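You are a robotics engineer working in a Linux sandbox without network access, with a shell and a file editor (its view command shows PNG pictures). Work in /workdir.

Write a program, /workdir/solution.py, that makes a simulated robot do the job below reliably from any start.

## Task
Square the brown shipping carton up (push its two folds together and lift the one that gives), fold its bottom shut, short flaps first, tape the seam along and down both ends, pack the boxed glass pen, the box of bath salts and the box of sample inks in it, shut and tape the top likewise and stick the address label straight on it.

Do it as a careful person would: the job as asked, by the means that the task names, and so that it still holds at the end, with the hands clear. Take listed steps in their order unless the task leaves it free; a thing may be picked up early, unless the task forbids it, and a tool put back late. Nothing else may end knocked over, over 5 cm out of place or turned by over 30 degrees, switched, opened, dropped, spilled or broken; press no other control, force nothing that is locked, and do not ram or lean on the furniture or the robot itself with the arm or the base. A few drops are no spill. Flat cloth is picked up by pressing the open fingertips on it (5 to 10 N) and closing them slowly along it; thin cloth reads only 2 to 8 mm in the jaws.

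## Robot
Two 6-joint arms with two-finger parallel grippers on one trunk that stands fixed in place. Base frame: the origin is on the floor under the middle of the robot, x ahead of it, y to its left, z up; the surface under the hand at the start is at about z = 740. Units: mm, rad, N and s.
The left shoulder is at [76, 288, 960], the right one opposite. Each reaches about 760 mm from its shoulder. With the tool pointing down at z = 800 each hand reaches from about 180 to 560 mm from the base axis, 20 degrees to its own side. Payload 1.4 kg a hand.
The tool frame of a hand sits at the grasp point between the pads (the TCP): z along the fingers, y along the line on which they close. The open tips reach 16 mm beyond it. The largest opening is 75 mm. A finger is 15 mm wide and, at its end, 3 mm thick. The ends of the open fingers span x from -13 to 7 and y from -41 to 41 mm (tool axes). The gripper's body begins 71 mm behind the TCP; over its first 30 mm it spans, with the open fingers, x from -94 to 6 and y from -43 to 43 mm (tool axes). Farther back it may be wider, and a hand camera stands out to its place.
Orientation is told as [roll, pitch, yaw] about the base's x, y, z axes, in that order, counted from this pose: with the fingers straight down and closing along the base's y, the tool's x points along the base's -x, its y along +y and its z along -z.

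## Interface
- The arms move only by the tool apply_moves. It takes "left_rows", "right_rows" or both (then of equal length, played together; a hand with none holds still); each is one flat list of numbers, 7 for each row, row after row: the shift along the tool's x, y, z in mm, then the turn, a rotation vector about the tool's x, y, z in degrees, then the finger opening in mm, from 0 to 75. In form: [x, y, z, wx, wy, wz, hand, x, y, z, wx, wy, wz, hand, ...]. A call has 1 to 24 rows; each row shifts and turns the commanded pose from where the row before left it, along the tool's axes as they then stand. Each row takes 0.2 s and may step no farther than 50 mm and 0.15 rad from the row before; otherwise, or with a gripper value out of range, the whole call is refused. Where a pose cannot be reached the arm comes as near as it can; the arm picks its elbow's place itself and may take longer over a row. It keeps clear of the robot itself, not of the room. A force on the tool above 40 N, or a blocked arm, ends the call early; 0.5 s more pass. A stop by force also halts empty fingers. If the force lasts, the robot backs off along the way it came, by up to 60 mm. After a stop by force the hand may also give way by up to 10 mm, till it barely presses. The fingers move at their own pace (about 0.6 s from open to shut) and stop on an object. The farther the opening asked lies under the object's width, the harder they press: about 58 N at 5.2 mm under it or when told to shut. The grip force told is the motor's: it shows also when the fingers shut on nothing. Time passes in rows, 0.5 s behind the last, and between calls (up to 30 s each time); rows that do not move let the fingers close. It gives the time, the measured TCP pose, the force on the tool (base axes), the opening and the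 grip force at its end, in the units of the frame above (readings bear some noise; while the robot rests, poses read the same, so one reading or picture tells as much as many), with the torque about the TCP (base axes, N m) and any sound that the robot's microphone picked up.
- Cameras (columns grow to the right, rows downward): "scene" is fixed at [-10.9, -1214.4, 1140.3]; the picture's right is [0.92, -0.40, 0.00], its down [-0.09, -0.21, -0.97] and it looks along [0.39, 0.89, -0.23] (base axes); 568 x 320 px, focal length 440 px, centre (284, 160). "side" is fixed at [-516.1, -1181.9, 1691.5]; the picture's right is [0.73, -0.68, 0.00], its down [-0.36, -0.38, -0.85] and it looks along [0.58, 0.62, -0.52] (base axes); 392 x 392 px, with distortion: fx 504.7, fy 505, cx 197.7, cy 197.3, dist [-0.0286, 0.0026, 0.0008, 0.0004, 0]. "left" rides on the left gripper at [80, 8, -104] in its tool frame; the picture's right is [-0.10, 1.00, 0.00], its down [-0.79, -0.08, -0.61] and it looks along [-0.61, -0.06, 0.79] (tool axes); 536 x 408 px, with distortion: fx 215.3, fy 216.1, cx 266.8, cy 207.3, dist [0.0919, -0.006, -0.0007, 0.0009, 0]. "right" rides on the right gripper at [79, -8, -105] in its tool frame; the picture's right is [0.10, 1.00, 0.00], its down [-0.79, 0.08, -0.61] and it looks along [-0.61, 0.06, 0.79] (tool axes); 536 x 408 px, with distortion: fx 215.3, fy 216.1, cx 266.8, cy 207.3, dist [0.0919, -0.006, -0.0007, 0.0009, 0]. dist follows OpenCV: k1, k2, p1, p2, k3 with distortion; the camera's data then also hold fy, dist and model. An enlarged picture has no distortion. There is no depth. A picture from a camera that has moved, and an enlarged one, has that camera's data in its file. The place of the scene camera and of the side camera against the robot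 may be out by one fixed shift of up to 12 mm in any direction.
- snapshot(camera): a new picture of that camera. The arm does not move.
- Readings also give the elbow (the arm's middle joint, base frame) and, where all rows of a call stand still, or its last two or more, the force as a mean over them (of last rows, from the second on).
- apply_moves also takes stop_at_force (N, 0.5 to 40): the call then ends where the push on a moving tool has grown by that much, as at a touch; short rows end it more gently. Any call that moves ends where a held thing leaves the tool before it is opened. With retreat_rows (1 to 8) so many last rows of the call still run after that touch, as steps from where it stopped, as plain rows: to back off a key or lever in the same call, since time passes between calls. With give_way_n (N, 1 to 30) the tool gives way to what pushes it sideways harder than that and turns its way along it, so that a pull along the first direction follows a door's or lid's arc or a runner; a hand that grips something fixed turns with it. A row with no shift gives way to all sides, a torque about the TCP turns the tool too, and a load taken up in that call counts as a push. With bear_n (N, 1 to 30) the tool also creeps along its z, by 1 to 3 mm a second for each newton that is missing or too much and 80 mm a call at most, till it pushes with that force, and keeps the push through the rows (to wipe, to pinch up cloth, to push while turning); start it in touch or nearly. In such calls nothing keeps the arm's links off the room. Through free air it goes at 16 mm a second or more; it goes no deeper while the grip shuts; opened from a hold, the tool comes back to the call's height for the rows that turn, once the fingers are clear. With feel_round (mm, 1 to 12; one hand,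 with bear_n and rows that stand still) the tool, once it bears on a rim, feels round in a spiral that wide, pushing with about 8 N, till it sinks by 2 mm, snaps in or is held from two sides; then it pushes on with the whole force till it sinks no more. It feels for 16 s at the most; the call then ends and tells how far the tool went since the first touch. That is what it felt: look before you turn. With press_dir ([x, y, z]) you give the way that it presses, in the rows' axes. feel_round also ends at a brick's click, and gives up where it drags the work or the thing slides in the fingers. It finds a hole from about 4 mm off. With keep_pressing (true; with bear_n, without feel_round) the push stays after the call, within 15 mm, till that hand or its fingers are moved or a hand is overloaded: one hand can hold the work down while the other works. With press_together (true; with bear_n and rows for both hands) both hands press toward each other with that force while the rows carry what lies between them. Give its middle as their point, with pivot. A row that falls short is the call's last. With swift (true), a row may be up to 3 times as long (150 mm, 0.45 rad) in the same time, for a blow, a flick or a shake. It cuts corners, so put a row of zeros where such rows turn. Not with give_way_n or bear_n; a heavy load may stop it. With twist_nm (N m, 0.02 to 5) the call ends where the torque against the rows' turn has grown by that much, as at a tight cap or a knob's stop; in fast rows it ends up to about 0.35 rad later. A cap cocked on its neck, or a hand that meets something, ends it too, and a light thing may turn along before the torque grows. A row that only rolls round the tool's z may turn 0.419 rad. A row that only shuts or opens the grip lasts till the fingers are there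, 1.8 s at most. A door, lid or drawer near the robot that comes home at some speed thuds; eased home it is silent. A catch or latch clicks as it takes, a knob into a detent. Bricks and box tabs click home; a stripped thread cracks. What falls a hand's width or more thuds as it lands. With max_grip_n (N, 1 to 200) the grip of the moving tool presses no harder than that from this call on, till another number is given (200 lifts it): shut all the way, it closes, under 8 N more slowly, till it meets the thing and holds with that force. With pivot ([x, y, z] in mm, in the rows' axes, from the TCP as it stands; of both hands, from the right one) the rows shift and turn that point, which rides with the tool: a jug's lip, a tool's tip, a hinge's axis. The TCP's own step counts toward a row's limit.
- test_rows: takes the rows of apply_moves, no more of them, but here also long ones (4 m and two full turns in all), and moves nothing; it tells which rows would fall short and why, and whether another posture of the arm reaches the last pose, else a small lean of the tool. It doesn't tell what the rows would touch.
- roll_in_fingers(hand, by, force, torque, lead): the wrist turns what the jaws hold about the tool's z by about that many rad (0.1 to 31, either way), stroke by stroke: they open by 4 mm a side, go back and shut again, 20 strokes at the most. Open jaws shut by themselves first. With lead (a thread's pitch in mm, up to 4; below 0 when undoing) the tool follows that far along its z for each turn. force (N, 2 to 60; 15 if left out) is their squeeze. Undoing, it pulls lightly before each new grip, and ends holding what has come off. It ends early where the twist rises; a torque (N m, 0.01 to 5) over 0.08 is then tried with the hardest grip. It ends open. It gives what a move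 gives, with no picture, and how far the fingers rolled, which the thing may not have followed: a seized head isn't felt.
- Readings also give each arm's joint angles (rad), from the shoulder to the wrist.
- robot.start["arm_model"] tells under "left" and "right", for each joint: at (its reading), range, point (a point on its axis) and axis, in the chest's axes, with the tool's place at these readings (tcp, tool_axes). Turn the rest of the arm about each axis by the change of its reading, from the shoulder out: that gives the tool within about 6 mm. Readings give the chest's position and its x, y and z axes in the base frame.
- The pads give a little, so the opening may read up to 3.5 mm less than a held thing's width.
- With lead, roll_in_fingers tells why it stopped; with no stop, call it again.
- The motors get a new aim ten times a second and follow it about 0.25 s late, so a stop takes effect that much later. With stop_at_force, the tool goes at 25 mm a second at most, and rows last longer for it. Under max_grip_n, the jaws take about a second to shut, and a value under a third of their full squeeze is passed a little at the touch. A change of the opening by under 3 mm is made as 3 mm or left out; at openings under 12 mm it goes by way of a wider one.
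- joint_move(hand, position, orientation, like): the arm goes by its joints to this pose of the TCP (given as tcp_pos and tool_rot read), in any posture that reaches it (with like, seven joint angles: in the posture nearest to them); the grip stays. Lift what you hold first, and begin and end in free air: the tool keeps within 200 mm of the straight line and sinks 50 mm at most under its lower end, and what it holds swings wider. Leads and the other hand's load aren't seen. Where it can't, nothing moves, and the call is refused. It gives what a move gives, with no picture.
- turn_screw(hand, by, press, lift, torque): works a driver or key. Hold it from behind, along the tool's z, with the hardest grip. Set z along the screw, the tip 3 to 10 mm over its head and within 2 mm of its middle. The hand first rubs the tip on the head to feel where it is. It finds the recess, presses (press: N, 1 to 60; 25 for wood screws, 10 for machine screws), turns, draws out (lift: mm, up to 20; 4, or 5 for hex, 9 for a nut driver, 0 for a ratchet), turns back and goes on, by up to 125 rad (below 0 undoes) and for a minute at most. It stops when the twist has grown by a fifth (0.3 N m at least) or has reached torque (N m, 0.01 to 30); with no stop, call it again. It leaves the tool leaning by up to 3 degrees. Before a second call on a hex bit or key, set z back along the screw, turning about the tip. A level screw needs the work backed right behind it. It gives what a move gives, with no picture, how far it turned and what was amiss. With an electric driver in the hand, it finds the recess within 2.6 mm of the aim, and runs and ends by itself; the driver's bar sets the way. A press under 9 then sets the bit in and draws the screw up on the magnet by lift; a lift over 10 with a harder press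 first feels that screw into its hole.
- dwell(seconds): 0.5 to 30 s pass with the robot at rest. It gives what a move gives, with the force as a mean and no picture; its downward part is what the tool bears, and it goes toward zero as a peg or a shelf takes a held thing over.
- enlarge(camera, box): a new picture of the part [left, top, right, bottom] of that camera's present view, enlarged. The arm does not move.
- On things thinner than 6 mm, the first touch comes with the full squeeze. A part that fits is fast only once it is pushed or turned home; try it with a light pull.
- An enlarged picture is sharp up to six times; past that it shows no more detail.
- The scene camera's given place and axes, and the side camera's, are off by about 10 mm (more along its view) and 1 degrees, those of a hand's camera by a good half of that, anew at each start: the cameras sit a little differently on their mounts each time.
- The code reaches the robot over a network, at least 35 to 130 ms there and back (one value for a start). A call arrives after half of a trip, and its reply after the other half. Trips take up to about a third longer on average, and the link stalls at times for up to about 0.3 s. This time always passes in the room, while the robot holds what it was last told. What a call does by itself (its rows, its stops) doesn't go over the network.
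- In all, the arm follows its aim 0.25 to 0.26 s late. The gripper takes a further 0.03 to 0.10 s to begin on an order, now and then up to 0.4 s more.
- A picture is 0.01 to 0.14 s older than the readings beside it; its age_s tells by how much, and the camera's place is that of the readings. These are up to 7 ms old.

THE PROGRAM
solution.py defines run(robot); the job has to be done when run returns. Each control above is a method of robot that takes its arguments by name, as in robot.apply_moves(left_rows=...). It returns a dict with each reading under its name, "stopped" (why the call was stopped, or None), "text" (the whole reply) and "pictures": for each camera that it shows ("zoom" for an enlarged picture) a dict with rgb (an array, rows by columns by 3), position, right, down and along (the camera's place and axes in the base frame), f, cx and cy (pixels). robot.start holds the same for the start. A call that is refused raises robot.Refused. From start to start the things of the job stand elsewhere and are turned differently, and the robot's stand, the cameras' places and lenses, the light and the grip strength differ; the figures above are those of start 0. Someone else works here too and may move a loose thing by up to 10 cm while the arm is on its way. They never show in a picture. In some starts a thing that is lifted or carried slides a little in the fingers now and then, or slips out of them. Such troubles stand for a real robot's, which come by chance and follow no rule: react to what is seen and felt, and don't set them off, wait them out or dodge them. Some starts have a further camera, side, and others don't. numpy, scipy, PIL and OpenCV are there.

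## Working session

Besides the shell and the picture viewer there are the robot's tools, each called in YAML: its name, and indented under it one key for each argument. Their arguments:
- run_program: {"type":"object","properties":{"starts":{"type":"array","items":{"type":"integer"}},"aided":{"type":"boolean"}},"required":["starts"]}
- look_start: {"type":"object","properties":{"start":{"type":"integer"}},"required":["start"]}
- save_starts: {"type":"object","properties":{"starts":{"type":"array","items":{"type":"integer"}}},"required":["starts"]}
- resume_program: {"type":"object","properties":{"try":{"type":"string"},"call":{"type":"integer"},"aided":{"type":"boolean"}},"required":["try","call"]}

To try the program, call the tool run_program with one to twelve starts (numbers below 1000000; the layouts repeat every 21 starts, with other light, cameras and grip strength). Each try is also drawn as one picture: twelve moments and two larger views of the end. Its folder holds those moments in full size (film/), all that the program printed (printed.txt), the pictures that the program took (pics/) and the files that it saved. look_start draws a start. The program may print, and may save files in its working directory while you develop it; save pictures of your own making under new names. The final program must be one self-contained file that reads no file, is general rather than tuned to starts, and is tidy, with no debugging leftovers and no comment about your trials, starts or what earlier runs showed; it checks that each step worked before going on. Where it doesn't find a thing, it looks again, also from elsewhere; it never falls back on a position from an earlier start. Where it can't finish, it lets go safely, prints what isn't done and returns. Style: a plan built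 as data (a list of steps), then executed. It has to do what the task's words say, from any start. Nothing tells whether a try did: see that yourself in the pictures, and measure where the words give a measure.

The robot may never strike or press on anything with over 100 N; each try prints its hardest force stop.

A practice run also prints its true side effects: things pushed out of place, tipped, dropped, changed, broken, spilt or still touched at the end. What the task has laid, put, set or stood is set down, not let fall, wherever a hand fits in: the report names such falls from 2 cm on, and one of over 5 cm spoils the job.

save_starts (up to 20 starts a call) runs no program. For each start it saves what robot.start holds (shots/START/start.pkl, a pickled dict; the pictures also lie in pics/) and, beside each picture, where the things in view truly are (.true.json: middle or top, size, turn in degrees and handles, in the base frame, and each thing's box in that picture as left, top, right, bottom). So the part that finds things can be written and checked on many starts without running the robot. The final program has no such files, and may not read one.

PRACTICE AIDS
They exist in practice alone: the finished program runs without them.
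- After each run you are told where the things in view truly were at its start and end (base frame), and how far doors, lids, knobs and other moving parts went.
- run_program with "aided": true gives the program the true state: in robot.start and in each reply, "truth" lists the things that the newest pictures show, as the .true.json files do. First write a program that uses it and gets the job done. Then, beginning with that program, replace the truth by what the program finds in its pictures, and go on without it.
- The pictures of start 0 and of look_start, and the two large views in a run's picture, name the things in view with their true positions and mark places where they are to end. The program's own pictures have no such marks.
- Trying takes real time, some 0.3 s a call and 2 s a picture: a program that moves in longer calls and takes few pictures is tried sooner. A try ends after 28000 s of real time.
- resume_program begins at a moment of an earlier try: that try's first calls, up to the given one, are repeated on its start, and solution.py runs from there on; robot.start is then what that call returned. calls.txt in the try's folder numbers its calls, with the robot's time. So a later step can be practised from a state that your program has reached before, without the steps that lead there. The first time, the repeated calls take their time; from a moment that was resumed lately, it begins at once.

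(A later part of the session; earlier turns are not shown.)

```bash
cd /workdir && cat src/rig.py src/carton.py
```

```text
# ----------------------------------------------------------------------------------------------------------------------
# Moving and looking
# ----------------------------------------------------------------------------------------------------------------------

TRUNK = [Box(pose(), [-200, -400, 800], [118, 400, 896]), Box(pose(), [-110, -45, 800], [-10, 45, 1800])]
Way = namedtuple("Way", "poses qs picks cost")


def joint_line(a, b, step=0.04):
    return np.linspace(a, b, 2 + int(np.abs(b - a).max() / step))[1:]


class Rig:
    """Both arms, their cameras and the things that they must keep clear of."""

    def __init__(self, robot):
        self.robot = robot
        self.left, self.right = self.arms = [Arm(name, robot.start) for name in HANDS]
        self.obstacles = {}
        self.random = np.random.default_rng(0)

    def other(self, arm):
        return self.right if arm is self.left else self.left

    def call(self, name, **arguments):
        reply = getattr(self.robot, name)(**arguments)
        if "left_tcp_pos" in reply:
            for arm in self.arms:
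                arm.read(reply)
        return reply

    def look(self, arm, at=None, span=None):
        """A picture of the hand's camera, or one enlarged to so many mm around a point."""
        if at is None:
            picture = Picture(self.call("snapshot", camera=arm.name)["pictures"][arm.name])
        else:
            seen = apply(inv(arm.tool @ arm.camera), at)
            (u, v), half = arm.lens.project(seen)[0], np.clip(arm.lens.focal[0] * span / 2 / seen[2], 34, 200)
            u, v = np.clip(u, 1.3 * half, arm.lens.width - 1.3 * half), np.clip(v, half, arm.lens.height - half)
            box = [int(k) for k in (u - 1.3 * half, v - half, u + 1.3 * half, v + half)]
            picture = Picture(self.call("enlarge", camera=arm.name, box=box)["pictures"]["zoom"])
        return self.placed(arm, picture)

    def placed(self, arm, picture):
        picture.arm, picture.bent, picture.tool = arm, arm.bent, arm.tool
        picture.frame, picture.own = picture.tool @ arm.camera, arm.own_mask(picture)
        other = self.other(arm)
        centres, radii = other.balls(other.q)
        picture.blockers = np.column_stack([centres[0], radii])
        grey = picture.find_grey()
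        picture.grey = arm.grey = arm.grey if grey is None else grey
        return picture

    def play(self, paths, pushes=None, **options):
        """Moves arms through rows of joint angles, together. Tells whether they went all the way."""
        count, pushes = max(len(path) for path in paths.values()), pushes or {}
        rows, states = {arm: [] for arm in paths}, {arm: [] for arm in paths}
        for k in range(count):
            aims = {}
            for arm, path in paths.items():
                q = path[min(k, len(path) - 1)]
                arm.way = np.where(np.abs(q - arm.goal) > 1e-3, np.sign(q - arm.goal), arm.way)
                if arm in pushes:
                    arm.push = pushes[arm][min(k, len(pushes[arm]) - 1)]
                arm.goal, aims[arm] = q, arm.aim(q)
            parts = 1 + int(max(max(np.divide(gap(arm.sent, aims[arm]), (49, 8.4))) for arm in paths))
            for arm in paths:
                start = arm.sent
                for part in range(parts):
                    aim = blend(start, aims[arm], (part + 1) / parts)
                    step, arm.sent = inv(arm.sent) @ aim, aim
                    rows[arm].append([*step[:3, 3], *np.degrees(logm(step[:3, :3])), arm.grip])
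                    states[arm].append((arm.sent, arm.goal, arm.push))
        for first in range(0, len(next(iter(rows.values()))), 24):
            batch = {arm.name + "_rows": np.ravel(rows[arm][first:first + 24]).tolist() for arm in paths}
            reply = self.call("apply_moves", **batch, **options)
            short = dict(re.findall(r"(left|right) hand out of reach\D*(\d+)", reply["text"]))
            if reply["stopped"] or short:
                for arm in paths:
                    if reply["stopped"] or arm.name in short:
                        arm.resume()
                    else:
                        arm.sent, arm.goal, arm.push = states[arm][first + min(map(int, short.values())) - 1]
                return False
        return True

    def align(self, arm):
        """In free air, makes sure that the robot's commanded pose is the one that the arm's model holds."""
        arm.lead, arm.push, arm.thrust = np.zeros(6), np.zeros(6), np.zeros(3)
        arm.goal = arm.q
        arm.sent = arm.aim(arm.goal)
        angles = Rotation.from_matrix(arm.sent[:3, :3] @ DOWN.T).as_euler("xyz")
        self.call("joint_move", hand=arm.name, position=arm.sent[:3, 3].tolist(), orientation=angles.tolist())

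    def settle(self, *arms, within=1.2, at=TIP, rounds=4):
        """Corrects the aims until the tools have come to where they are wanted."""
        for _ in range(rounds):
            off = [arm for arm in arms if np.linalg.norm(apply(arm.tool, at) - apply(arm.target, at)) > within
                   or gap(arm.tool, arm.target)[1] > 0.7 * within]
            if not off:
                return
            for arm in off:
                error = arm.goal - arm.q
                error[np.abs(error) < 1e-3] = 0
                arm.lead = np.clip(arm.lead + 0.9 * error, -0.35, 0.35)
                arm.way = np.where(error != 0, np.sign(error), arm.way)
            self.play({arm: [arm.goal] for arm in off})

    def fingers(self, openings, **options):
        for arm, opening in openings.items():
            arm.grip = float(opening)
        return self.play({arm: [arm.goal] * 4 for arm in openings}, **options)

    def straight(self, goals, thrusts=None, step=25.0, degrees=6.0, rows=1, at=TIP, **options):
        """Moves tools together along straight lines, each to a pose or through a list of poses.

        Thrusts are the forces with which the point "at" of a tool shall push when it gets to these poses."""
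        point = {arm: pose(at[arm] if isinstance(at, dict) else at) for arm in goals}
        keys = {arm: np.array([arm.target, *np.reshape(poses, (-1, 4, 4))]) @ point[arm] for arm, poses in goals.items()}
        count = len(next(iter(keys.values()))) - 1
        marks = [k + (part + 1) / parts for k in range(count)
                 for parts in [max(rows, *(len(line(poses[k:k + 2], step, degrees)) for poses in keys.values()))]
                 for part in range(parts)]
        paths, pushes = {}, {}
        for arm, poses in keys.items():
            legs = [int(np.ceil(mark)) - 1 for mark in marks]
            paths[arm] = arm.follow([blend(poses[k], poses[k + 1], mark - k) for k, mark in zip(legs, marks)] @ inv(point[arm]))
            if paths[arm] is None:
                raise Trouble(f"the {arm.name} arm cannot follow its way")
            forces = np.vstack([arm.thrust, np.broadcast_to((thrusts or {}).get(arm, np.zeros(3)), (count, 3))])
            pushes[arm] = [arm.bend_for(q, forces[k] + (mark - k) * (forces[k + 1] - forces[k]), point[arm][:3, 3])
                           for q, k, mark in zip(paths[arm], legs, marks)]
            arm.thrust = forces[-1]
        return self.play(paths, pushes, **options)

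    def clearance(self, arm, qs, ignore=(), grip=None, other=None, touched=()):
        """For rows of joint angles, how near the arm and its load come to anything.

        The other arm counts where it stands, or at the given angles; ignore names obstacles, "table" or "arm".
        The touched boxes count as well, but not for the fingertips."""
        centres, radii = arm.balls(qs, grip)
        room = np.full(len(centres), 200.0)
        if "table" not in ignore:
            room = np.minimum(room, (centres[..., 2] - radii - TABLE).min(axis=1))
        for box in TRUNK:
            room = np.minimum(room, (box.distance(centres[:, 4:]) - radii[4:]).min(axis=1))
        shoulder = np.linalg.norm(centres[:, 15:, None] - centres[:, None, :4], axis=-1) - radii[15:, None] - radii[:4]
        room = np.minimum(room, shoulder.min(axis=(1, 2)))
        for name, boxes in self.obstacles.items():
            if name not in ignore:
                for box in boxes:
                    room = np.minimum(room, (box.distance(centres) - radii).min(axis=1))
        for box in touched:
            apart = box.distance(centres[:, :-8]) - radii[:-8]
            room = np.minimum(room, (apart + np.where(radii[:-8] < 8.5, 8, 0)).min(axis=1))
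        if "arm" not in ignore:
            partner = self.other(arm)
            theirs, their_radii = partner.balls(partner.goal if other is None else other)
            squares = ((centres ** 2).sum(-1)[:, :, None] + (theirs ** 2).sum(-1)[:, None]
                       - 2 * centres @ theirs.transpose(0, 2, 1))
            apart = np.sqrt(np.maximum(squares, 0)) - radii[:, None] - their_radii
            room = np.minimum(room, apart.min(axis=(1, 2)) - 8)
        return room

    def plan(self, arm, layers, costs=0.0, links=None, touched=None, others=None, room=5.0, **scene):
        """Finds the best row of poses, one out of each layer, or None.

        Links tell which choice may follow which; else any that differs little may. For each layer, touched gives
        boxes that only the fingertips may come near, and others the other arm's angles."""
        layers = np.asarray(layers)
        qs, slack = (a.reshape(layers.shape[:2] + a.shape[1:]) for a in arm.chain.inverse(layers))
        price = np.where(slack > 0, costs + 60 * np.maximum(0.3 - slack, 0) ** 2, np.inf)
        alive, totals, parents = [], None, []
        for k in range(len(layers)):
            here = np.flatnonzero(np.isfinite(price[k]))
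            if k and len(here):
                steps = np.abs(qs[k, here, None] - qs[k - 1, alive[-1]])
                allowed = steps.max(axis=2) < 0.9
                if links is not None:
                    allowed &= links[np.ix_(here, alive[-1])]
                ways = np.where(allowed, totals + 6 * (steps ** 2).sum(axis=2), np.inf)
                here, ways = here[allowed.any(axis=1)], ways[allowed.any(axis=1)]
            if not len(here):
                return None
            free = self.clearance(arm, qs[k, here], other=None if others is None else others[k],
                                  touched=touched[k] if touched else (), **scene)
            good = free >= room
            if not good.any():
                return None
            totals = price[k, here[good]] + 0.01 * np.maximum(25 - free[good], 0) ** 2
            if k:
                totals += ways[good].min(axis=1)
                parents.append(ways[good].argmin(axis=1))
            alive.append(here[good])
        picks = [np.argmin(totals)]
        for parent in parents[::-1]:
            picks.insert(0, parent[picks[0]])
        picks = [options[pick] for options, pick in zip(alive, picks)]
        rows = np.arange(len(layers))
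        return Way(layers[rows, picks], qs[rows, picks], picks, totals.min())

    def choose(self, arm, ways, costs=0.0, **options):
        """The best of several rows of poses, or None."""
        return self.plan(arm, np.swapaxes(ways, 0, 1), np.divide(costs, len(ways[0])), np.eye(len(ways), dtype=bool), **options)

    def plan_both(self, wishes):
        """Ways for both arms that keep clear of each other, or None. The wishes are the arguments of plan."""
        best = None
        for first, second in (self.arms, self.arms[::-1]):
            one = self.plan(first, **{**wishes[first], "ignore": (*wishes[first].get("ignore", ()), "arm")})
            if one is None:
                return None
            opening, first.grip = first.grip, wishes[first].get("grip", first.grip)
            two = self.plan(second, **wishes[second], others=one.qs)
            first.grip = opening
            if two is not None and (best is None or one.cost + two.cost < sum(way.cost for way in best.values())):
                best = {first: one, second: two}
        return best

    def route(self, arm, goal, ignore=(), margin=22.0):
        """A way through free air from where the arm stands to these joint angles, or None."""
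        start = arm.goal
        ends = np.array([start, goal])
        near_ends = np.minimum(self.clearance(arm, ends, ignore) - 2, margin)
        weight = np.array([1.0, 1, 0.8, 0.5, 0.4, 0.25])

        def free(a, b):
            qs = joint_line(a, b)
            away = np.abs((qs[:, None] - ends) * weight).sum(axis=2)
            return (self.clearance(arm, qs, ignore) >= np.minimum(margin, (near_ends + 40 * away).min(axis=1))).all()

        def grow(tree, towards, reach):
            nodes, parents = tree
            k = np.argmin((((np.array(nodes) - towards) * weight) ** 2).sum(axis=1))
            distance = np.linalg.norm((towards - nodes[k]) * weight)
            new = nodes[k] + (towards - nodes[k]) * min(1, reach / max(distance, 1e-9))
            if not free(nodes[k], new):
                return None
            nodes.append(new)
            parents.append(k)
            return new

        def branch(tree):
            k, nodes = len(tree[0]) - 1, []
            while k >= 0:
                nodes.append(tree[0][k])
                k = tree[1][k]
            return nodes

        way = [start, goal] if free(start, goal) else None
        trees = [([start], [-1]), ([goal], [-1])]
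        for n in range(1500):
            if way:
                break
            towards = blend_angles(start, goal, self.random.random()) + self.random.normal(0, 0.25 + n / 1200, 6) / np.sqrt(weight)
            new = grow(trees[n % 2], np.clip(towards, arm.chain.low, arm.chain.high), self.random.uniform(0.08, 0.5))
            if new is not None and grow(trees[1 - n % 2], new, 9) is not None:
                way = branch(trees[0])[::-1] + branch(trees[1])[1:]
        if not way:
            return None
        if len(way) > 2:
            way = [start] + [q for a, b in zip(way, way[1:]) for q in joint_line(a, b, 0.2)]
            for _ in range(40):
                i, j = np.sort(self.random.integers(0, len(way), 2))
                if j > i + 1 and free(way[i], way[j]):
                    way = way[:i + 1] + list(joint_line(way[i], way[j], 0.2)) + way[j + 1:]
        return np.array([q for a, b in zip(way, way[1:]) for q in joint_line(a, b, 0.02)])

    def travel(self, arm, goal, ignore=(), pace=1.0):
        """Takes the arm through free air to a pose or to joint angles."""
        if np.ndim(goal) == 2:
            (goal,), (slack,) = arm.chain.inverse(goal)
            if slack < -0.03:
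                raise Trouble(f"a pose is out of the {arm.name} arm's reach")
        for _ in range(3):
            way = self.route(arm, goal, ignore)
            if way is None:
                break
            tools = arm.chain.motions(np.vstack([arm.goal, way]))[:, 5] @ arm.chain.tool
            lengths = [max(np.divide(gap(a, b), (38, 6.8))) for a, b in zip(tools, tools[1:])]
            lengths = np.maximum(lengths, np.abs(np.diff(np.vstack([arm.goal, way]), axis=0)).max(axis=1) / 0.16) / pace
            marks = np.r_[0, np.cumsum(lengths)]
            stops = np.linspace(0, marks[-1], 2 + int(marks[-1]))[1:]
            rows = np.column_stack([np.interp(stops, marks, column) for column in np.vstack([arm.goal, way]).T])
            arm.push, arm.thrust = np.zeros(6), np.zeros(3)
            if self.play({arm: rows}):
                return
        raise Trouble(f"the {arm.name} arm finds no free way")


def blend_angles(a, b, s):
    return a + s * (b - a)
# ----------------------------------------------------------------------------------------------------------------------
# The carton
# ----------------------------------------------------------------------------------------------------------------------

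LENGTH, WIDTH, HEIGHT, FLAP, BOARD = 230.0, 150.0, 111.0, 76.0, 3.5
WALLS = ("front", "right", "back", "left")
SHORT_WALLS, LONG_WALLS = ("left", "right"), ("front", "back")
TOP, BOTTOM = 1, -1


class Carton:
    """The carton's frame lies in its middle, x toward its right wall and z toward its top.

    The corner angle is 0 when it is flat and 90 when it is square; a flap's angle is 0 in line with its wall
    and 90 when it is shut."""

    def __init__(self, frame, corner=90.0, flaps=None):
        self.frame, self.corner = frame, corner
        self.flaps = dict(flaps or {(wall, end): 0.0 for wall in WALLS for end in (TOP, BOTTOM)})

    def copy(self, frame=None, corner=None):
        return Carton(self.frame if frame is None else frame, self.corner if corner is None else corner, self.flaps)

    def wall(self, name):
        """The frame in the middle of a wall's board, with y pointing out of the carton and z toward its top."""
        across = rot(Z, -self.corner)[:, 0]
        middle, turned = {"front": (-across * WIDTH / 2, 0), "right": (X * LENGTH / 2, -self.corner),
                          "back": (across * WIDTH / 2, 180), "left": (-X * LENGTH / 2, 180 - self.corner)}[name]
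        return self.frame @ pose(middle, rot(Z, turned)) @ pose(Y * BOARD / 2)

    def flap(self, name, end, angle=None):
        """The frame in the middle of a flap's crease, with y on its outer side and z toward its free edge."""
        angle = self.flaps[name, end] if angle is None else angle
        height = HEIGHT / 2 - (BOARD if name in SHORT_WALLS else 0)
        return self.wall(name) @ pose(Z * end * height, np.diag([end, 1.0, end]) @ rot(X, angle))

    def panels(self):
        """A box for each wall and flap."""
        boxes = {}
        for name in WALLS:
            half = np.array([WIDTH, BOARD, HEIGHT - 2 * BOARD] if name in SHORT_WALLS else [LENGTH, BOARD, HEIGHT]) / 2
            boxes[name] = Box(self.wall(name), -half, half)
            for end in (TOP, BOTTOM):
                boxes[name, end] = Box(self.flap(name, end), [3 - half[0], -BOARD / 2, 0], [half[0] - 3, BOARD / 2, FLAP])
        return boxes

    def corners(self):
        signs = np.mgrid[-1:2:2, -1:2:2, -1:2:2].reshape(3, -1).T
        return np.vstack([apply(box.frame, signs * box.half) for box in self.panels().values()])

    def rested(self):
        """The same carton, lowered or raised on to the table."""
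        return self.copy(shifted(self.frame, Z * (TABLE - self.corners()[:, 2].min())))


def lying_carton(site, corner):
    """The carton on its front wall, whose middle is at a site on the table, with its x along the site's."""
    across = WIDTH / 2 * rot(Y, -corner)[:, 0]
    return Carton(site @ pose(across + BOARD * Z, axes(Y, X)), corner)
```

```bash
cd /workdir && cat src/handling.py; cat exp/common.py exp/h.py exp/e15.py
```

```text
# ----------------------------------------------------------------------------------------------------------------------
# Handling the carton with the fingertips
# ----------------------------------------------------------------------------------------------------------------------


def downward_turns(count=90, rolls=16):
    """Orientations of a tool, spread evenly from straight down to a little above level."""
    k = np.arange(count) + 0.5
    heights, bearings = -1 + 1.15 * k / count, k * np.pi * (3 - np.sqrt(5))
    ways = np.column_stack([np.sqrt(1 - heights ** 2) * np.cos(bearings), np.sqrt(1 - heights ** 2) * np.sin(bearings), heights])
    return np.array([axes(way, Z) @ rot(Z, roll) for way in ways for roll in np.arange(rolls) * 360 / rolls])


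ANY_TURN = downward_turns()
TABLE_TOP = Box(pose(), [0, -2000, 0], [2000, 2000, TABLE])


def touching(point, normal, turns):
    """For each orientation, the tool's pose with which the fingertips touch a surface at this point."""
    depth = (-(normal @ turns) @ TIP_CORNERS.T).max(axis=-1)
    return poses_of(point + depth[..., None] * normal - turns @ TIP, turns)


def fingertip_layers(points, normals, lean, flat_side=0.35):
    """The poses with which closed fingertips may touch each of these points, leaning by so much at most, and their costs."""
    leans, grippy = np.degrees(np.arccos(-normals @ ANY_TURN[:, :, 2].T)), -normals @ ANY_TURN[:, :, 0].T < flat_side
    return dict(layers=[touching(point, normal, ANY_TURN) for point, normal in zip(points, normals)],
                costs=np.where(grippy & (leans < lean), (leans / 60) ** 2, np.inf))


def paired_turns(rolls, leans):
    """Orientations with which both open fingertips touch a face that looks along y, and which may follow which."""
    turns = np.array([rot(Y, roll) @ axes(-Y, X) @ rot(Y, lean) for roll in rolls for lean in leans])
    roll, lean = np.divmod(np.arange(len(turns)), len(leans))
    return turns, (roll[:, None] == roll) & (np.abs(lean[:, None] - lean) <= 2), np.tile(leans, len(rolls))


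Carry = namedtuple("Carry", "ways grips pushes end")
Touch = namedtuple("Touch", "tip tilt force", defaults=[0 * Z])
Hold = namedtuple("Hold", "corner left right")
Phase = namedtuple("Phase", "holds settle wait", defaults=[False, 0])


def at_folds(corner, share=1.0, left_off=(0, 0, 0), right_off=(0, 0, 0)):
    """The left fingertips on the table at the left fold, and the right ones pushing the right fold toward them."""
    sine, cosine, beyond = np.sin(np.radians(corner)), np.cos(np.radians(corner)), max(corner - 90, 0)
    fold = np.array([LENGTH / 2 + WIDTH * cosine + BOARD * sine + 5 - beyond / 15, 0, WIDTH * sine - 3.2 + beyond / 10])
    force = share * np.interp(corner, [5, 8, 12, 20, 30, 45, 60, 90], [24, 22, 19, 14, 10, 7, 5, 4])
    push, down = force * unit(fold + LENGTH / 2 * X), (2 + 0.15 * force) * (not np.any(left_off))
    return Hold(corner, Touch(np.add([-117, 0, 1], left_off), np.interp(corner, [60, 100], [45, 57]), push * [1, 1, 0] - down * Z),
                Touch(fold + right_off, np.interp(corner, [0, 30, 80, 110], [0, -10, -10, 8]), -push))


def on_top(corner, along=0.0, down=0.0, above=0.0, left_off=(0, 0, 0)):
    """The right fingertips on the upper wall of the lying carton, and the left ones at its left fold or beside it."""
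    top = rot(Y, -corner) @ X * WIDTH + [20, 0, 2 * BOARD + above]
    return Hold(corner, at_folds(max(corner, 100), 0.3, left_off).left, Touch(top, -12, np.array([-along, 0, -down])))


ASIDE = (-115, 0, 170)
RAISING = [Phase([at_folds(2, 0, (-18, 0, 40), (15, 0, 48)), at_folds(2, 0, (-7, 0, 0.5), (10, 0, 0))], settle=True),
           Phase([at_folds(2, 0)] + [at_folds(corner) for corner in (2, 5, 8, 13)]),
           Phase([at_folds(corner) for corner in (19, 24, 30, 42, 54)]),
           Phase([at_folds(corner) for corner in (66, 78, 90, 100, 108, 116)], wait=12),
           Phase([at_folds(104, 0), at_folds(90, 0), at_folds(76, 0), at_folds(62, 0, right_off=(10, 0, 0)),
                  at_folds(62, 0, right_off=(15, 0, 50))])]


def overbending(corner, wait=15):
    """The phases that take the walls from their resting angle to their stop, from where they spring back square."""
    return [Phase([on_top(corner, above=25)], settle=True),
            Phase([on_top(corner), on_top(corner, 1, 3), on_top((corner + 90) / 2, 1.5, 3.5), on_top(90, 2, 4),
                   on_top(100, 1.5, 5), on_top(110, 1, 6)]),
            Phase([on_top(110, 1, 6, left_off=off) for off in ((-18, 0, 14), (-50, 0, 70), ASIDE)]),
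            Phase([on_top(angle, 0, 6, left_off=ASIDE) for angle in (120, 128, 136)], wait=wait),
            Phase([on_top(angle, 0, down, left_off=ASIDE) for angle, down in ((125, 4), (114, 3), (102, 2), (90, 1))]
                  + [on_top(90, above=30, left_off=ASIDE)])]


class Handling:
    """What the two hands do with the carton."""

    def __init__(self, rig):
        self.rig, self.carton = rig, None

    def place_carton(self, carton):
        self.carton = carton
        self.rig.obstacles["carton"] = list(carton.panels().values())

    def go_to(self, ways, grips=None):
        """Takes the hands through free air to where their ways begin."""
        rig = self.rig
        rig.fingers(grips or dict.fromkeys(ways, 0))
        for arm, way in ways.items():
            rig.travel(arm, way.qs[0])
        rig.settle(*ways, within=1.2)

    def plan_touches(self, tracks, stages, away=20, **limits):
        """Ways for the closed fingertips along rows of points and normals, from and to a little off the surface."""
        wishes, touched = {}, [[TABLE_TOP, *stage.panels().values()] for stage in stages[:1] + stages + stages[-1:]]
        for arm, track in tracks.items():
            points, normals = np.array([track[0], *track, track[-1]]).swapaxes(0, 1)
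            points[[0, -1]] += away * normals[[0, -1]]
            wishes[arm] = dict(**fingertip_layers(points, normals, **limits), grip=0, ignore=("carton", "table"), room=4, touched=touched)
        return self.rig.plan_both(wishes)

    def slide(self, site, goal):
        """Drags the flat carton from one site to another under two fingertips."""
        rig, sites = self.rig, [site] + line([site, goal], 40, 8)
        spots = {rig.left: [-40, 0, 9.0], rig.right: [190, 0, 12.5]}
        ways = self.plan_touches({arm: [(apply(s, spot), Z) for s in sites] for arm, spot in spots.items()},
                                 [lying_carton(s, 2) for s in sites], lean=30)
        if not ways:
            raise Trouble("the hands cannot slide the carton")
        self.go_to(ways)
        rig.straight({arm: way.poses[[1, 1]] for arm, way in ways.items()}, {arm: [0 * Z, -5 * Z] for arm in ways}, rows=3)
        drag = {arm: 1.7 * unit(apply(goal, spot) - apply(site, spot) + 1e-6) - 5 * Z for arm, spot in spots.items()}
        rig.straight({arm: way.poses[2:-1] for arm, way in ways.items()}, drag, step=10)
        rig.straight({arm: way.poses[-2:] for arm, way in ways.items()}, rows=3)
        self.place_carton(lying_carton(goal, 2))

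    def plan_bending(self, site, phases):
        """Ways for both hands' closed fingertips through the holds of these phases, or None."""
        def hand(grip, pitch):
            turned = site[:3, :3] @ rot(X, pitch) @ axes(rot(Y, -grip.tilt) @ -Z, -Y)
            return pose(apply(site, grip.tip) - turned @ TIP, turned)
        holds, pitches = [hold for phase in phases for hold in phase.holds], np.arange(-24, 49, 12)
        touched = [[TABLE_TOP, *lying_carton(site, hold.corner).panels().values()] for hold in holds]
        return self.rig.plan_both({
            arm: dict(layers=[[hand(getattr(hold, arm.name), pitch) for pitch in pitches] for hold in holds], costs=(pitches / 40) ** 2,
                      links=np.abs(pitches[:, None] - pitches) <= 12, grip=0, ignore=("carton", "table"), touched=touched, room=2)
            for arm in self.rig.arms})

    def bend(self, site, phases, ways):
        """Takes the fingertips through the phases, and checks that the carton has kept up with them."""
        rig, first = self.rig, 0
        self.go_to(ways)
        for phase in phases:
            part, first = slice(first, first + len(phase.holds)), first + len(phase.holds)
            thrusts = {arm: [site[:3, :3] @ getattr(hold, arm.name).force for hold in phase.holds] for arm in ways}
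            rig.straight({arm: way.poses[part] for arm, way in ways.items()}, thrusts, rows=4)
            self.note(phase.holds[-1].corner)
            if phase.settle:
                rig.settle(rig.right, within=0.6)
            if max(gap(arm.tool, arm.target)[0] for arm in ways) > 28:
                raise Trouble("the fingertips have slipped off the carton")
            if phase.wait:
                rig.call("dwell", seconds=phase.wait)

    def plan_carry(self, carton, keys, driver):
        """How the hands carry the carton between its short walls through these frames, or None.

        The driver's open fingertips turn it; it pivots on the closed fingertips of the other hand."""
        frames = [carton.copy(frame).rested().frame for frame in line([carton.frame, *keys], 70, 15)]
        frames = [carton.frame] * 2 + [shifted(frame, 20 * Z) for frame in [carton.frame] + frames] + frames[-1:] * 2
        stages = [carton.copy(frame) for frame in frames]
        rolls = np.add.outer([90, 270], np.arange(-45, 46, 15)).ravel()
        turns, links, leans = paired_turns(rolls, np.arange(-21, 29, 7))
        wishes, pushes = {}, {}
        for arm in self.rig.arms:
            name = max(SHORT_WALLS, key=lambda wall: arm.side * carton.wall(wall)[1, 3])
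            faces = np.array([stage.wall(name) for stage in stages])
            faces[[0, -1]] = faces[[0, -1]] @ pose(22 * Y)
            if arm is driver:
                wishes[arm] = dict(layers=faces[:, None] @ touching(Y * BOARD / 2, Y, turns), costs=(leans / 25) ** 2, links=links, grip=75)
            else:
                wishes[arm] = dict(**fingertip_layers((faces @ pose(Y * BOARD / 2))[:, :3, 3], faces[:, :3, 1], 38), grip=0)
            wishes[arm].update(ignore=("carton",), touched=[list(stage.panels().values()) for stage in stages])
            pushes[arm] = -faces[:, :3, 1]
        ways = self.rig.plan_both(wishes)
        return ways and Carry(ways, {arm: wishes[arm]["grip"] for arm in ways}, pushes, stages[-1])

    def carry(self, plan, force=7.0):
        rig, (ways, grips, pushes, end) = self.rig, plan
        self.go_to(ways, grips)
        rig.straight({arm: shifted(way.poses[1], 2 * pushes[arm][1]) for arm, way in ways.items()}, rows=5)
        rig.straight({arm: way.poses[1] for arm, way in ways.items()}, {arm: force * pushes[arm][1] for arm in ways}, rows=4)
        self.note("clamped")
        for part in np.array_split(np.arange(2, len(pushes[rig.left]) - 1), 4):
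            rig.straight({arm: way.poses[part] for arm, way in ways.items()}, {arm: force * pushes[arm][part] for arm in ways}, step=12, degrees=3)
            self.note("carried")
        rig.straight({arm: way.poses[-2:] for arm, way in ways.items()}, rows=4)
        self.place_carton(end)

    def plan_folding(self, strokes, angles, radii):
        """Ways for the closed fingertips to fold flaps through these angles, or None.

        Strokes give for each hand a flap and the place along its crease."""
        stages = [self.carton.copy() for _ in angles]
        for stage, angle in zip(stages, angles):
            stage.flaps.update({flap: angle for flap, _ in strokes.values()})
        tracks = {arm: [(apply(stage.flap(*flap), [place, BOARD / 2, radius]), stage.flap(*flap)[:3, 1]) for stage, radius in zip(stages, radii)]
                  for arm, (flap, place) in strokes.items()}
        ways = self.plan_touches(tracks, stages, away=14, lean=80, flat_side=1)
        return ways and (ways, {arm: -np.array(track)[:, 1] for arm, track in tracks.items()}, stages[-1])
class Job: pass
def truth_obstacles(rig, board_x):
    t=TAP.truth
    for k in ('pen','bath_salts','sample_inks','red_tape_gun','label_feeder'):
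        if k in t:
            s=np.array(t[k]['size']); rig.obstacles[k]=[Box(pose(t[k]['centre'],rot(Z,t[k]['yaw'])),-s/2,s/2)]
    rig.obstacles['board']=[Box(pose([board_x,-200,TABLE],rot(Y,20)),[0,-300,0],[200,300,320])]
def park(rig,arm):
    rig.travel(arm,np.array([-0.5,-0.2,1.9,1.2,1.57,0]))
def calibrate(job,views=7):
    rig=job.rig; cal=job.cal=Calibration(rig)
    for a in rig.arms[::-1]:
        p=Picture(rig.robot.start['pictures'][a.name]); print('mount',a.find_mount(p)); cal.add(rig.placed(a,p))
    for a in rig.arms[::-1]:
        park(rig,rig.other(a))
        for k in range(views):
            rig.travel(a,cal.next_view(a)); ok=cal.add(rig.look(a)); print(a.name,ok,round(cal.misfit,2),cal.places)
        print(a.errors)
def tframe(job,k):
    t=TAP.truth[k]; return job.G@pose(t['centre'],rot(Z,t['yaw']))
def t_obstacles(job):
    for k in ('pen','bath_salts','sample_inks','red_tape_gun','label_feeder'):
        if k in TAP.truth:
            s=np.array(TAP.truth[k]['size']); job.rig.obstacles[k]=[Box(tframe(job,k),-s/2,s/2)]
    if 'address_label' in TAP.truth:
        F=tframe(job,'address_label'); job.rig.obstacles['label_feeder']=[Box(F,[-60,-35,-75],[60,85,2]),Box(F,[-40,-60,-6],[40,57,4])]
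def move_good(job,k,to):
    rig=job.rig; L=rig.left; F=tframe(job,k); s=np.array(TAP.truth[k]['size']); to=flat(*to,z=F[2,3])
    gs=[pose([0,0,s[2]/2-8],rot(Z,a)@rot(Y,t)@DOWN) for a in (0,180) for t in (0,-20,20,-35,35)]
    up=lambda T,h=90: shifted(T,Z*h)
    del rig.obstacles[k]
    ways=[[up(F@g),F@g,up(F@g),up(blend(F,to,.5)@g),up(to@g),to@g] for g in gs]
    i,q,sc=rig.choose(L,ways,np.array([0,2,2,4,4]*2),ignore=('arm','table'),room=-2); print(k,i,sc); w=ways[i]
    rig.fingers({L:75}); rig.travel(L,q[0]); rig.settle(L); rig.straight({L:w[1]}); rig.settle(L)
    rig.fingers({L:0},max_grip_n=15); rig.fingers({L:0}); print('width',L.width)
    rig.straight({L:w[2:]}); rig.settle(L); rig.fingers({L:75},max_grip_n=200); rig.straight({L:w[4]})
    rig.obstacles[k]=[Box(to,-s/2,s/2)]
def wall():
    t=TAP.truth; return [t[k]['now'] for k in ('c_right_wall','c_left_wall')],t['c']['centre'],t['c']['yaw'],t['c']['tilt']
class H(Handling):
    def see(s,tag=''):
        s.place_carton(truth_carton(G=s.job.G)); print(TAP.n,tag,describe(s.carton)); return s.carton
    def note(s,tag):
        if globals().get('DRY'): return
        c=truth_carton(G=s.job.G); f=c.frame
        print(TAP.n,tag,*[f"{a.name[0]} err {apply(a.tool,TIP)-apply(a.target,TIP)} F {wrench(a)[0]}" for a in s.rig.arms],'|',f[:3,3],'x',f[:3,0].round(2).tolist(),'z',f[:3,2].round(2).tolist(),'c',round(c.corner,1),'bot',np.array([c.flaps[w,-1] for w in WALLS]).round().astype(int),'top',np.array([c.flaps[w,1] for w in WALLS]).round().astype(int))
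    def sync(s,tag=''):
        if not globals().get('DRY'): s.see(tag)
def hand(job):
    h=H(job.rig); h.job=job
    for k in list(job.rig.obstacles):
        if k=='c' or k in Carton(np.eye(4)).panels(): del job.rig.obstacles[k]
    return h
def tell(ways):
    for a,w in ways.items(): print(a.name,'cost',round(w.cost,1),'z',[p[:3,2].round(1).tolist() for p in w.poses[[1,len(w.poses)//2,-1]]],'q',np.degrees(w.qs[[1,-1]]).astype(int).tolist())
def lying(x,y,yaw): return pose([x,y,0],rot(Z,yaw)@axes(X,-Y))
def bottom_up(x,y,yaw): return pose([x,y,0],rot(Z,yaw)@axes(-Z,-Y))
def upright(x,y,yaw): return pose([x,y,0],rot(Z,yaw)@axes(Z,-Y))
def move(h,*keys,force=7,driver=None):
    rs=[r for r in (h.plan_carry(h.carton,keys,d) for d in ([driver] if driver else h.rig.arms)) if r]
    if not rs: raise Trouble('no carry')
    r=min(rs,key=lambda r:sum(w.cost for w in r.ways.values())); print(list(r.grips.values()))
    tell(r.ways); h.carry(r,force=force); h.sync('free')
def site_of(c):
    f=c.wall('front'); return flat(f[0,3],f[1,3],heading(f[:3,0]))
def rested_frames(c,keys,lift=0):
    fr=[c.copy(f).rested().frame for f in line([c.frame,*keys],60,15)]
    return [shifted(f,Z*lift) for f in fr[:-1]]+fr[-1:]
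def wrench(a):
    """force at the tip that explains the joints' bend beyond the feed-forward"""
    m=a.angles; aim=a.motors.inverse(a.sent)[0][0]; tau=(aim-m-FRICTION*a.way)*STIFFNESS
    tool,jac=(x[0] for x in a.chain.jacobians(a.q)); r=tool[:3,:3]@TIP
    A=(jac[:3].T+np.cross(jac[3:].T,r))*1e-3; w=1/(FRICTION*STIFFNESS+.02)
    return np.linalg.lstsq(A*w[:,None],tau*w,rcond=None)[0],(tau*1000).round()
def side_of(c,arm,walls): return max(walls,key=lambda w: arm.side*c.wall(w)[1,3])
def run(robot):
    WHY[0]=True
    job=begin(robot,'028*/ck_0138*'); rig=job.rig; L,R=rig.arms; h=hand(job); t_obstacles(job); dry=globals().get('DRY')
    c=h.see()
    A=np.array([0,15,30,45,60,75,90,105,118,130,118,105,90,75]); r=np.interp(A,[0,90,130],[62,56,52])
    ways,push,end=h.plan_folding({a:((side_of(c,a,SHORT_WALLS),BOTTOM),0) for a in rig.arms},A,r); tell(ways)
    for a,w in ways.items(): print([(push[a][k]@w.poses[k+1][:3,:3]).round(1).tolist() for k in (0,3,6,9)])
    h.go_to(ways); F=3.0*np.minimum(A,50)/r; F[10:]*=[.7,.4,.1,0]
    for k in range(len(A)):
        rig.straight({a:w.poses[k+1] for a,w in ways.items()},{a:push[a][k]*F[k] for a in ways},rows=3); h.note(A[k])
        if k==9: rig.call('dwell',seconds=15); h.note('held')
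    rig.straight({a:w.poses[-1] for a,w in ways.items()}); h.sync('free'); checkpoint(job,'short')
```

resume_program:
  try: "028_start4"
  call: 138
  aided: true

```text
start 4: the program ran to its end; ended at 361 s after 22 calls; force stops 0; side effects: none; picture: runs/029_start4/film.png
truly, at the start (base frame, mm): brown shipping carton middle [353.0, -154.0, 742.0], turned -77.0 degrees; boxed glass pen middle [313.0, 116.0, 756.0], turned 73.0 degrees; brown shipping carton inside top [305.0, -165.0, 818.0], turned -77.0 degrees; box of bath salts middle [478.0, 219.0, 760.0], turned -14.0 degrees; box of sample inks middle [436.0, 91.0, 762.0], turned -161.0 degrees; address label middle [581.0, 65.0, 815.0], turned -85.0 degrees; brown shipping carton left wall middle [344.0, -115.0, 748.0], turned to 2.0 degrees (shut 90.0, open 0.0); brown shipping carton front bottom flap middle [262.0, -175.0, 742.0], turned to 0.0 degrees (shut 90.0, open 0.0); brown shipping carton back wall middle [386.0, -301.0, 751.0], turned to 178.0 degrees (shut 90.0, open 0.0); brown shipping carton left bottom flap middle [257.0, -135.0, 748.0], turned to 0.0 degrees (shut 90.0, open 0.0); brown shipping carton back bottom flap middle [295.0, -321.0, 751.0], turned to 0.0 degrees (shut 90.0, open 0.0); brown shipping carton front top flap middle [445.0, -134.0, 742.0], turned to 0.0 degrees (shut 90.0, open 0.0); brown shipping carton left top flap middle [432.0, -95.0, 748.0], turned to 0.0 degrees (shut 90.0, open 0.0); brown shipping carton right wall middle [395.0, -340.0, 744.0], turned to 2.0 degrees (shut 90.0, open 0.0); brown shipping carton back top flap middle [478.0, -280.0, 751.0], turned to 0.0 degrees (shut 90.0, open 0.0); brown shipping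 carton right bottom flap middle [307.0, -359.0, 744.0], turned to -0.0 degrees (shut 90.0, open 0.0)
truly, at the end (base frame, mm): brown shipping carton middle [340.0, -191.0, 871.0], turned -86.0 degrees; boxed glass pen middle [295.0, 322.0, 756.0], turned 79.0 degrees; box of bath salts middle [502.0, 368.0, 760.0], turned -1.0 degrees; box of sample inks middle [412.0, 321.0, 762.0], turned -151.0 degrees; address label middle [581.0, 65.0, 815.0], turned -85.0 degrees; brown shipping carton left bottom flap middle [412.0, -103.0, 930.0], turned to 79.5 degrees (shut 90.0, open 0.0); brown shipping carton right bottom flap middle [420.0, -262.0, 932.0], turned to 77.1 degrees (shut 90.0, open 0.0); brown shipping carton front bottom flap middle [339.0, -192.0, 965.0], turned to -1.5 degrees (shut 90.0, open 0.0); brown shipping carton left wall middle [408.0, -66.0, 871.0], turned to 92.4 degrees (shut 90.0, open 0.0); brown shipping carton right wall middle [425.0, -299.0, 871.0], turned to 92.4 degrees (shut 90.0, open 0.0); brown shipping carton back bottom flap middle [494.0, -174.0, 965.0], turned to -1.5 degrees (shut 90.0, open 0.0); brown shipping carton back wall middle [493.0, -174.0, 871.0], turned to 87.6 degrees (shut 90.0, open 0.0); brown shipping carton left top flap middle [408.0, -67.0, 782.0], turned to 0.8 degrees (shut 90.0, open 0.0); brown shipping carton right top flap middle [425.0, -299.0, 782.0], turned to 0.0 degrees (shut 90.0, open 0.0); brown shipping carton front top flap middle [340.0, -191.0, 778.0], turned to -0.0 degrees (shut 90.0, open 0.0); brown shipping carton back top flap middle [492.0, -174.0, 778.0], turned to 0.8 degrees (shut 90.0, open 0.0)
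truly, parts that move: brown shipping carton left wall turns from 90 (shut) to 0 (open) degrees: 2 at the start, 2 to 95.7 on the way, 92.4 at the end; brown shipping carton front bottom flap turns from 90 (shut) to 0 (open) degrees: 0 at the start, -3 to 0.2 on the way, -1.5 at the end; brown shipping carton back wall turns from 90 (shut) to 0 (open) degrees: 178 at the start, 84.3 to 178 on the way, 87.6 at the end; brown shipping carton left bottom flap turns from 90 (shut) to 0 (open) degrees: 0 at the start, 0 to 131.8 on the way, 79.5 at the end; brown shipping carton back bottom flap turns from 90 (shut) to 0 (open) degrees: 0 at the start, -2.4 to 0 on the way, -1.5 at the end; brown shipping carton front top flap turns from 90 (shut) to 0 (open) degrees: 0 at the start, -0.4 to 0.3 on the way, -0 at the end; brown shipping carton left top flap turns from 90 (shut) to 0 (open) degrees: 0 at the start, 0 to 0.8 on the way, 0.8 at the end; brown shipping carton right wall turns from 90 (shut) to 0 (open) degrees: 2 at the start, 2 to 95.7 on the way, 92.4 at the end
 0.6 -4.9 -3.1] r err [ 3.7 -3.5  2.5] F [ 0.1  3.5 -4.5] | [ 417.  -172.1  871.5] x [0.09, -1.0, 0.0] z [-0.0, -0.0, -1.0] c 94.8 bot [-1 40  0 32] top [0 0 0 1]
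149 60 l err [ 0.5 16.2  3.4] F [ 0.6 -4.6 -4.7] r err [ 4.8 -5.8  6.3] F [ 0.6  4.1 -6.3] | [ 417.8 -173.6  871.4] x [0.08, -1.0, 0.0] z [0.0, -0.0, -1.0] c 94.5 bot [-2 50 -1 44] top [0 0 0 1]
150 75 l err [ 1.5 11.8  3.4] F [ 0.3 -3.2 -4.4] r err [ 5.1 -2.3  7.5] F [-0.   2.  -6.7] | [ 418.5 -173.5  871.4] x [0.08, -1.0, -0.0] z [-0.0, -0.0, -1.0] c 93.8 bot [-3 65 -2 62] top [0 0 0 1]
151 90 l err [0.7 7.6 3.5] F [ 0.5 -2.1 -4.9] r err [6.6 0.2 2.9] F [-0.5  0.4 -4.3] | [ 418.8 -174.4  871.5] x [0.09, -1.0, -0.0] z [-0.0, 0.0, -1.0] c 92.4 bot [-2 86 -2 83] top [0 0 0 1]
152 105 l err [4.4 0.8 0.1] F [-1.   1.  -1.9] r err [5.5 0.9 2.3] F [-0.3 -0.6 -3.4] | [ 418.6 -174.4  871.4] x [0.09, -1.0, -0.0] z [-0.0, 0.0, -1.0] c 92.4 bot [ -2 100  -2 105] top [0 0 0 1]
153 118 l err [ 2.4 -1.5 -0.9] F [-1.1  2.3 -1.1] r err [1.7 0.9 0.4] F [ 0.2 -1.3 -2.4] | [ 418.7 -174.4  871.4] x [0.09, -1.0, -0.0] z [-0.0, 0.0, -1.0] c 92.4 bot [ -2 114  -2 118] top [0 0 0 1]
154 130 l err [-1.  -3.3 -1.8] F [-0.1  2.1 -2.4] r err [0.9 0.3 0.1] F [ 0.6 -1.6 -2.8] | [ 418.7 -174.4  871.4] x [0.09, -1.0, -0.0] z [-0.0, 0.0, -1.0] c 92.4 bot [ -2 126  -2 131] top [0 0 0 1]
155 held l err [-0.9 -2.  -2.6] F [-0.2  2.  -2.3] r err [ 0.3 -0.1 -1.9] F [ 0.4 -1.7 -1.9] | [ 418.7 -174.4  871.5] x [0.09, -1.0, -0.0] z [-0.0, 0.0, -1.0] c 92.4 bot [ -2 128  -2 132] top [0 0 0 1]
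156 118 l err [ 1.   1.5 -2.5] F [-0.5  0.9 -1.6] r err [ 1.  -2.  -1.9] F [ 0.2 -0.2 -2.3] | [ 418.7 -174.4  871.4] x [0.09, -1.0, -0.0] z [-0.0, 0.0, -1.0] c 92.4 bot [ -2 118  -2 122] top [0 0 0 1]
157 105 l err [ 1.1 -0.4 -1.4] F [-0.2  0.2 -1.4] r err [ 0.3 -0.3 -2.6] F [-0.  -0.1 -0.6] | [ 418.6 -174.4  871.4] x [0.09, -1.0, -0.0] z [-0.0, 0.0, -1.0] c 92.4 bot [ -2 106  -2 107] top [0 0 0 1]
158 90 l err [ 1.7  0.7 -1.7] F [-0.1 -0.4 -0.9] r err [ 1.  -0.8  0.2] F [ 0.   0.4 -0.9] | [ 418.6 -174.4  871.4] x [0.09, -1.0, -0.0] z [-0.0, 0.0, -1.0] c 92.4 bot [-2 89 -2 92] top [0 0 0 1]
159 75 l err [ 1.  -0.2 -1.4] F [ 0.  -0.3 -0.6] r err [ 0.7  0.5 -0.4] F [0.  0.1 0. ] | [ 418.6 -174.4  871.5] x [0.09, -1.0, -0.0] z [-0.0, -0.0, -1.0] c 92.4 bot [-2 77 -2 80] top [0 0 0 1]
160 free at [ 418.6 -174.4  871.4] x [0.09, -1.0, -0.0] z [-0.0, 0.0, -1.0] corner 92.4 bot(f,r,b,l) [-1.5 77.1 -1.5 79.5] top [-0.   0.   0.   0.8]
CHECKPOINT 160 short
```

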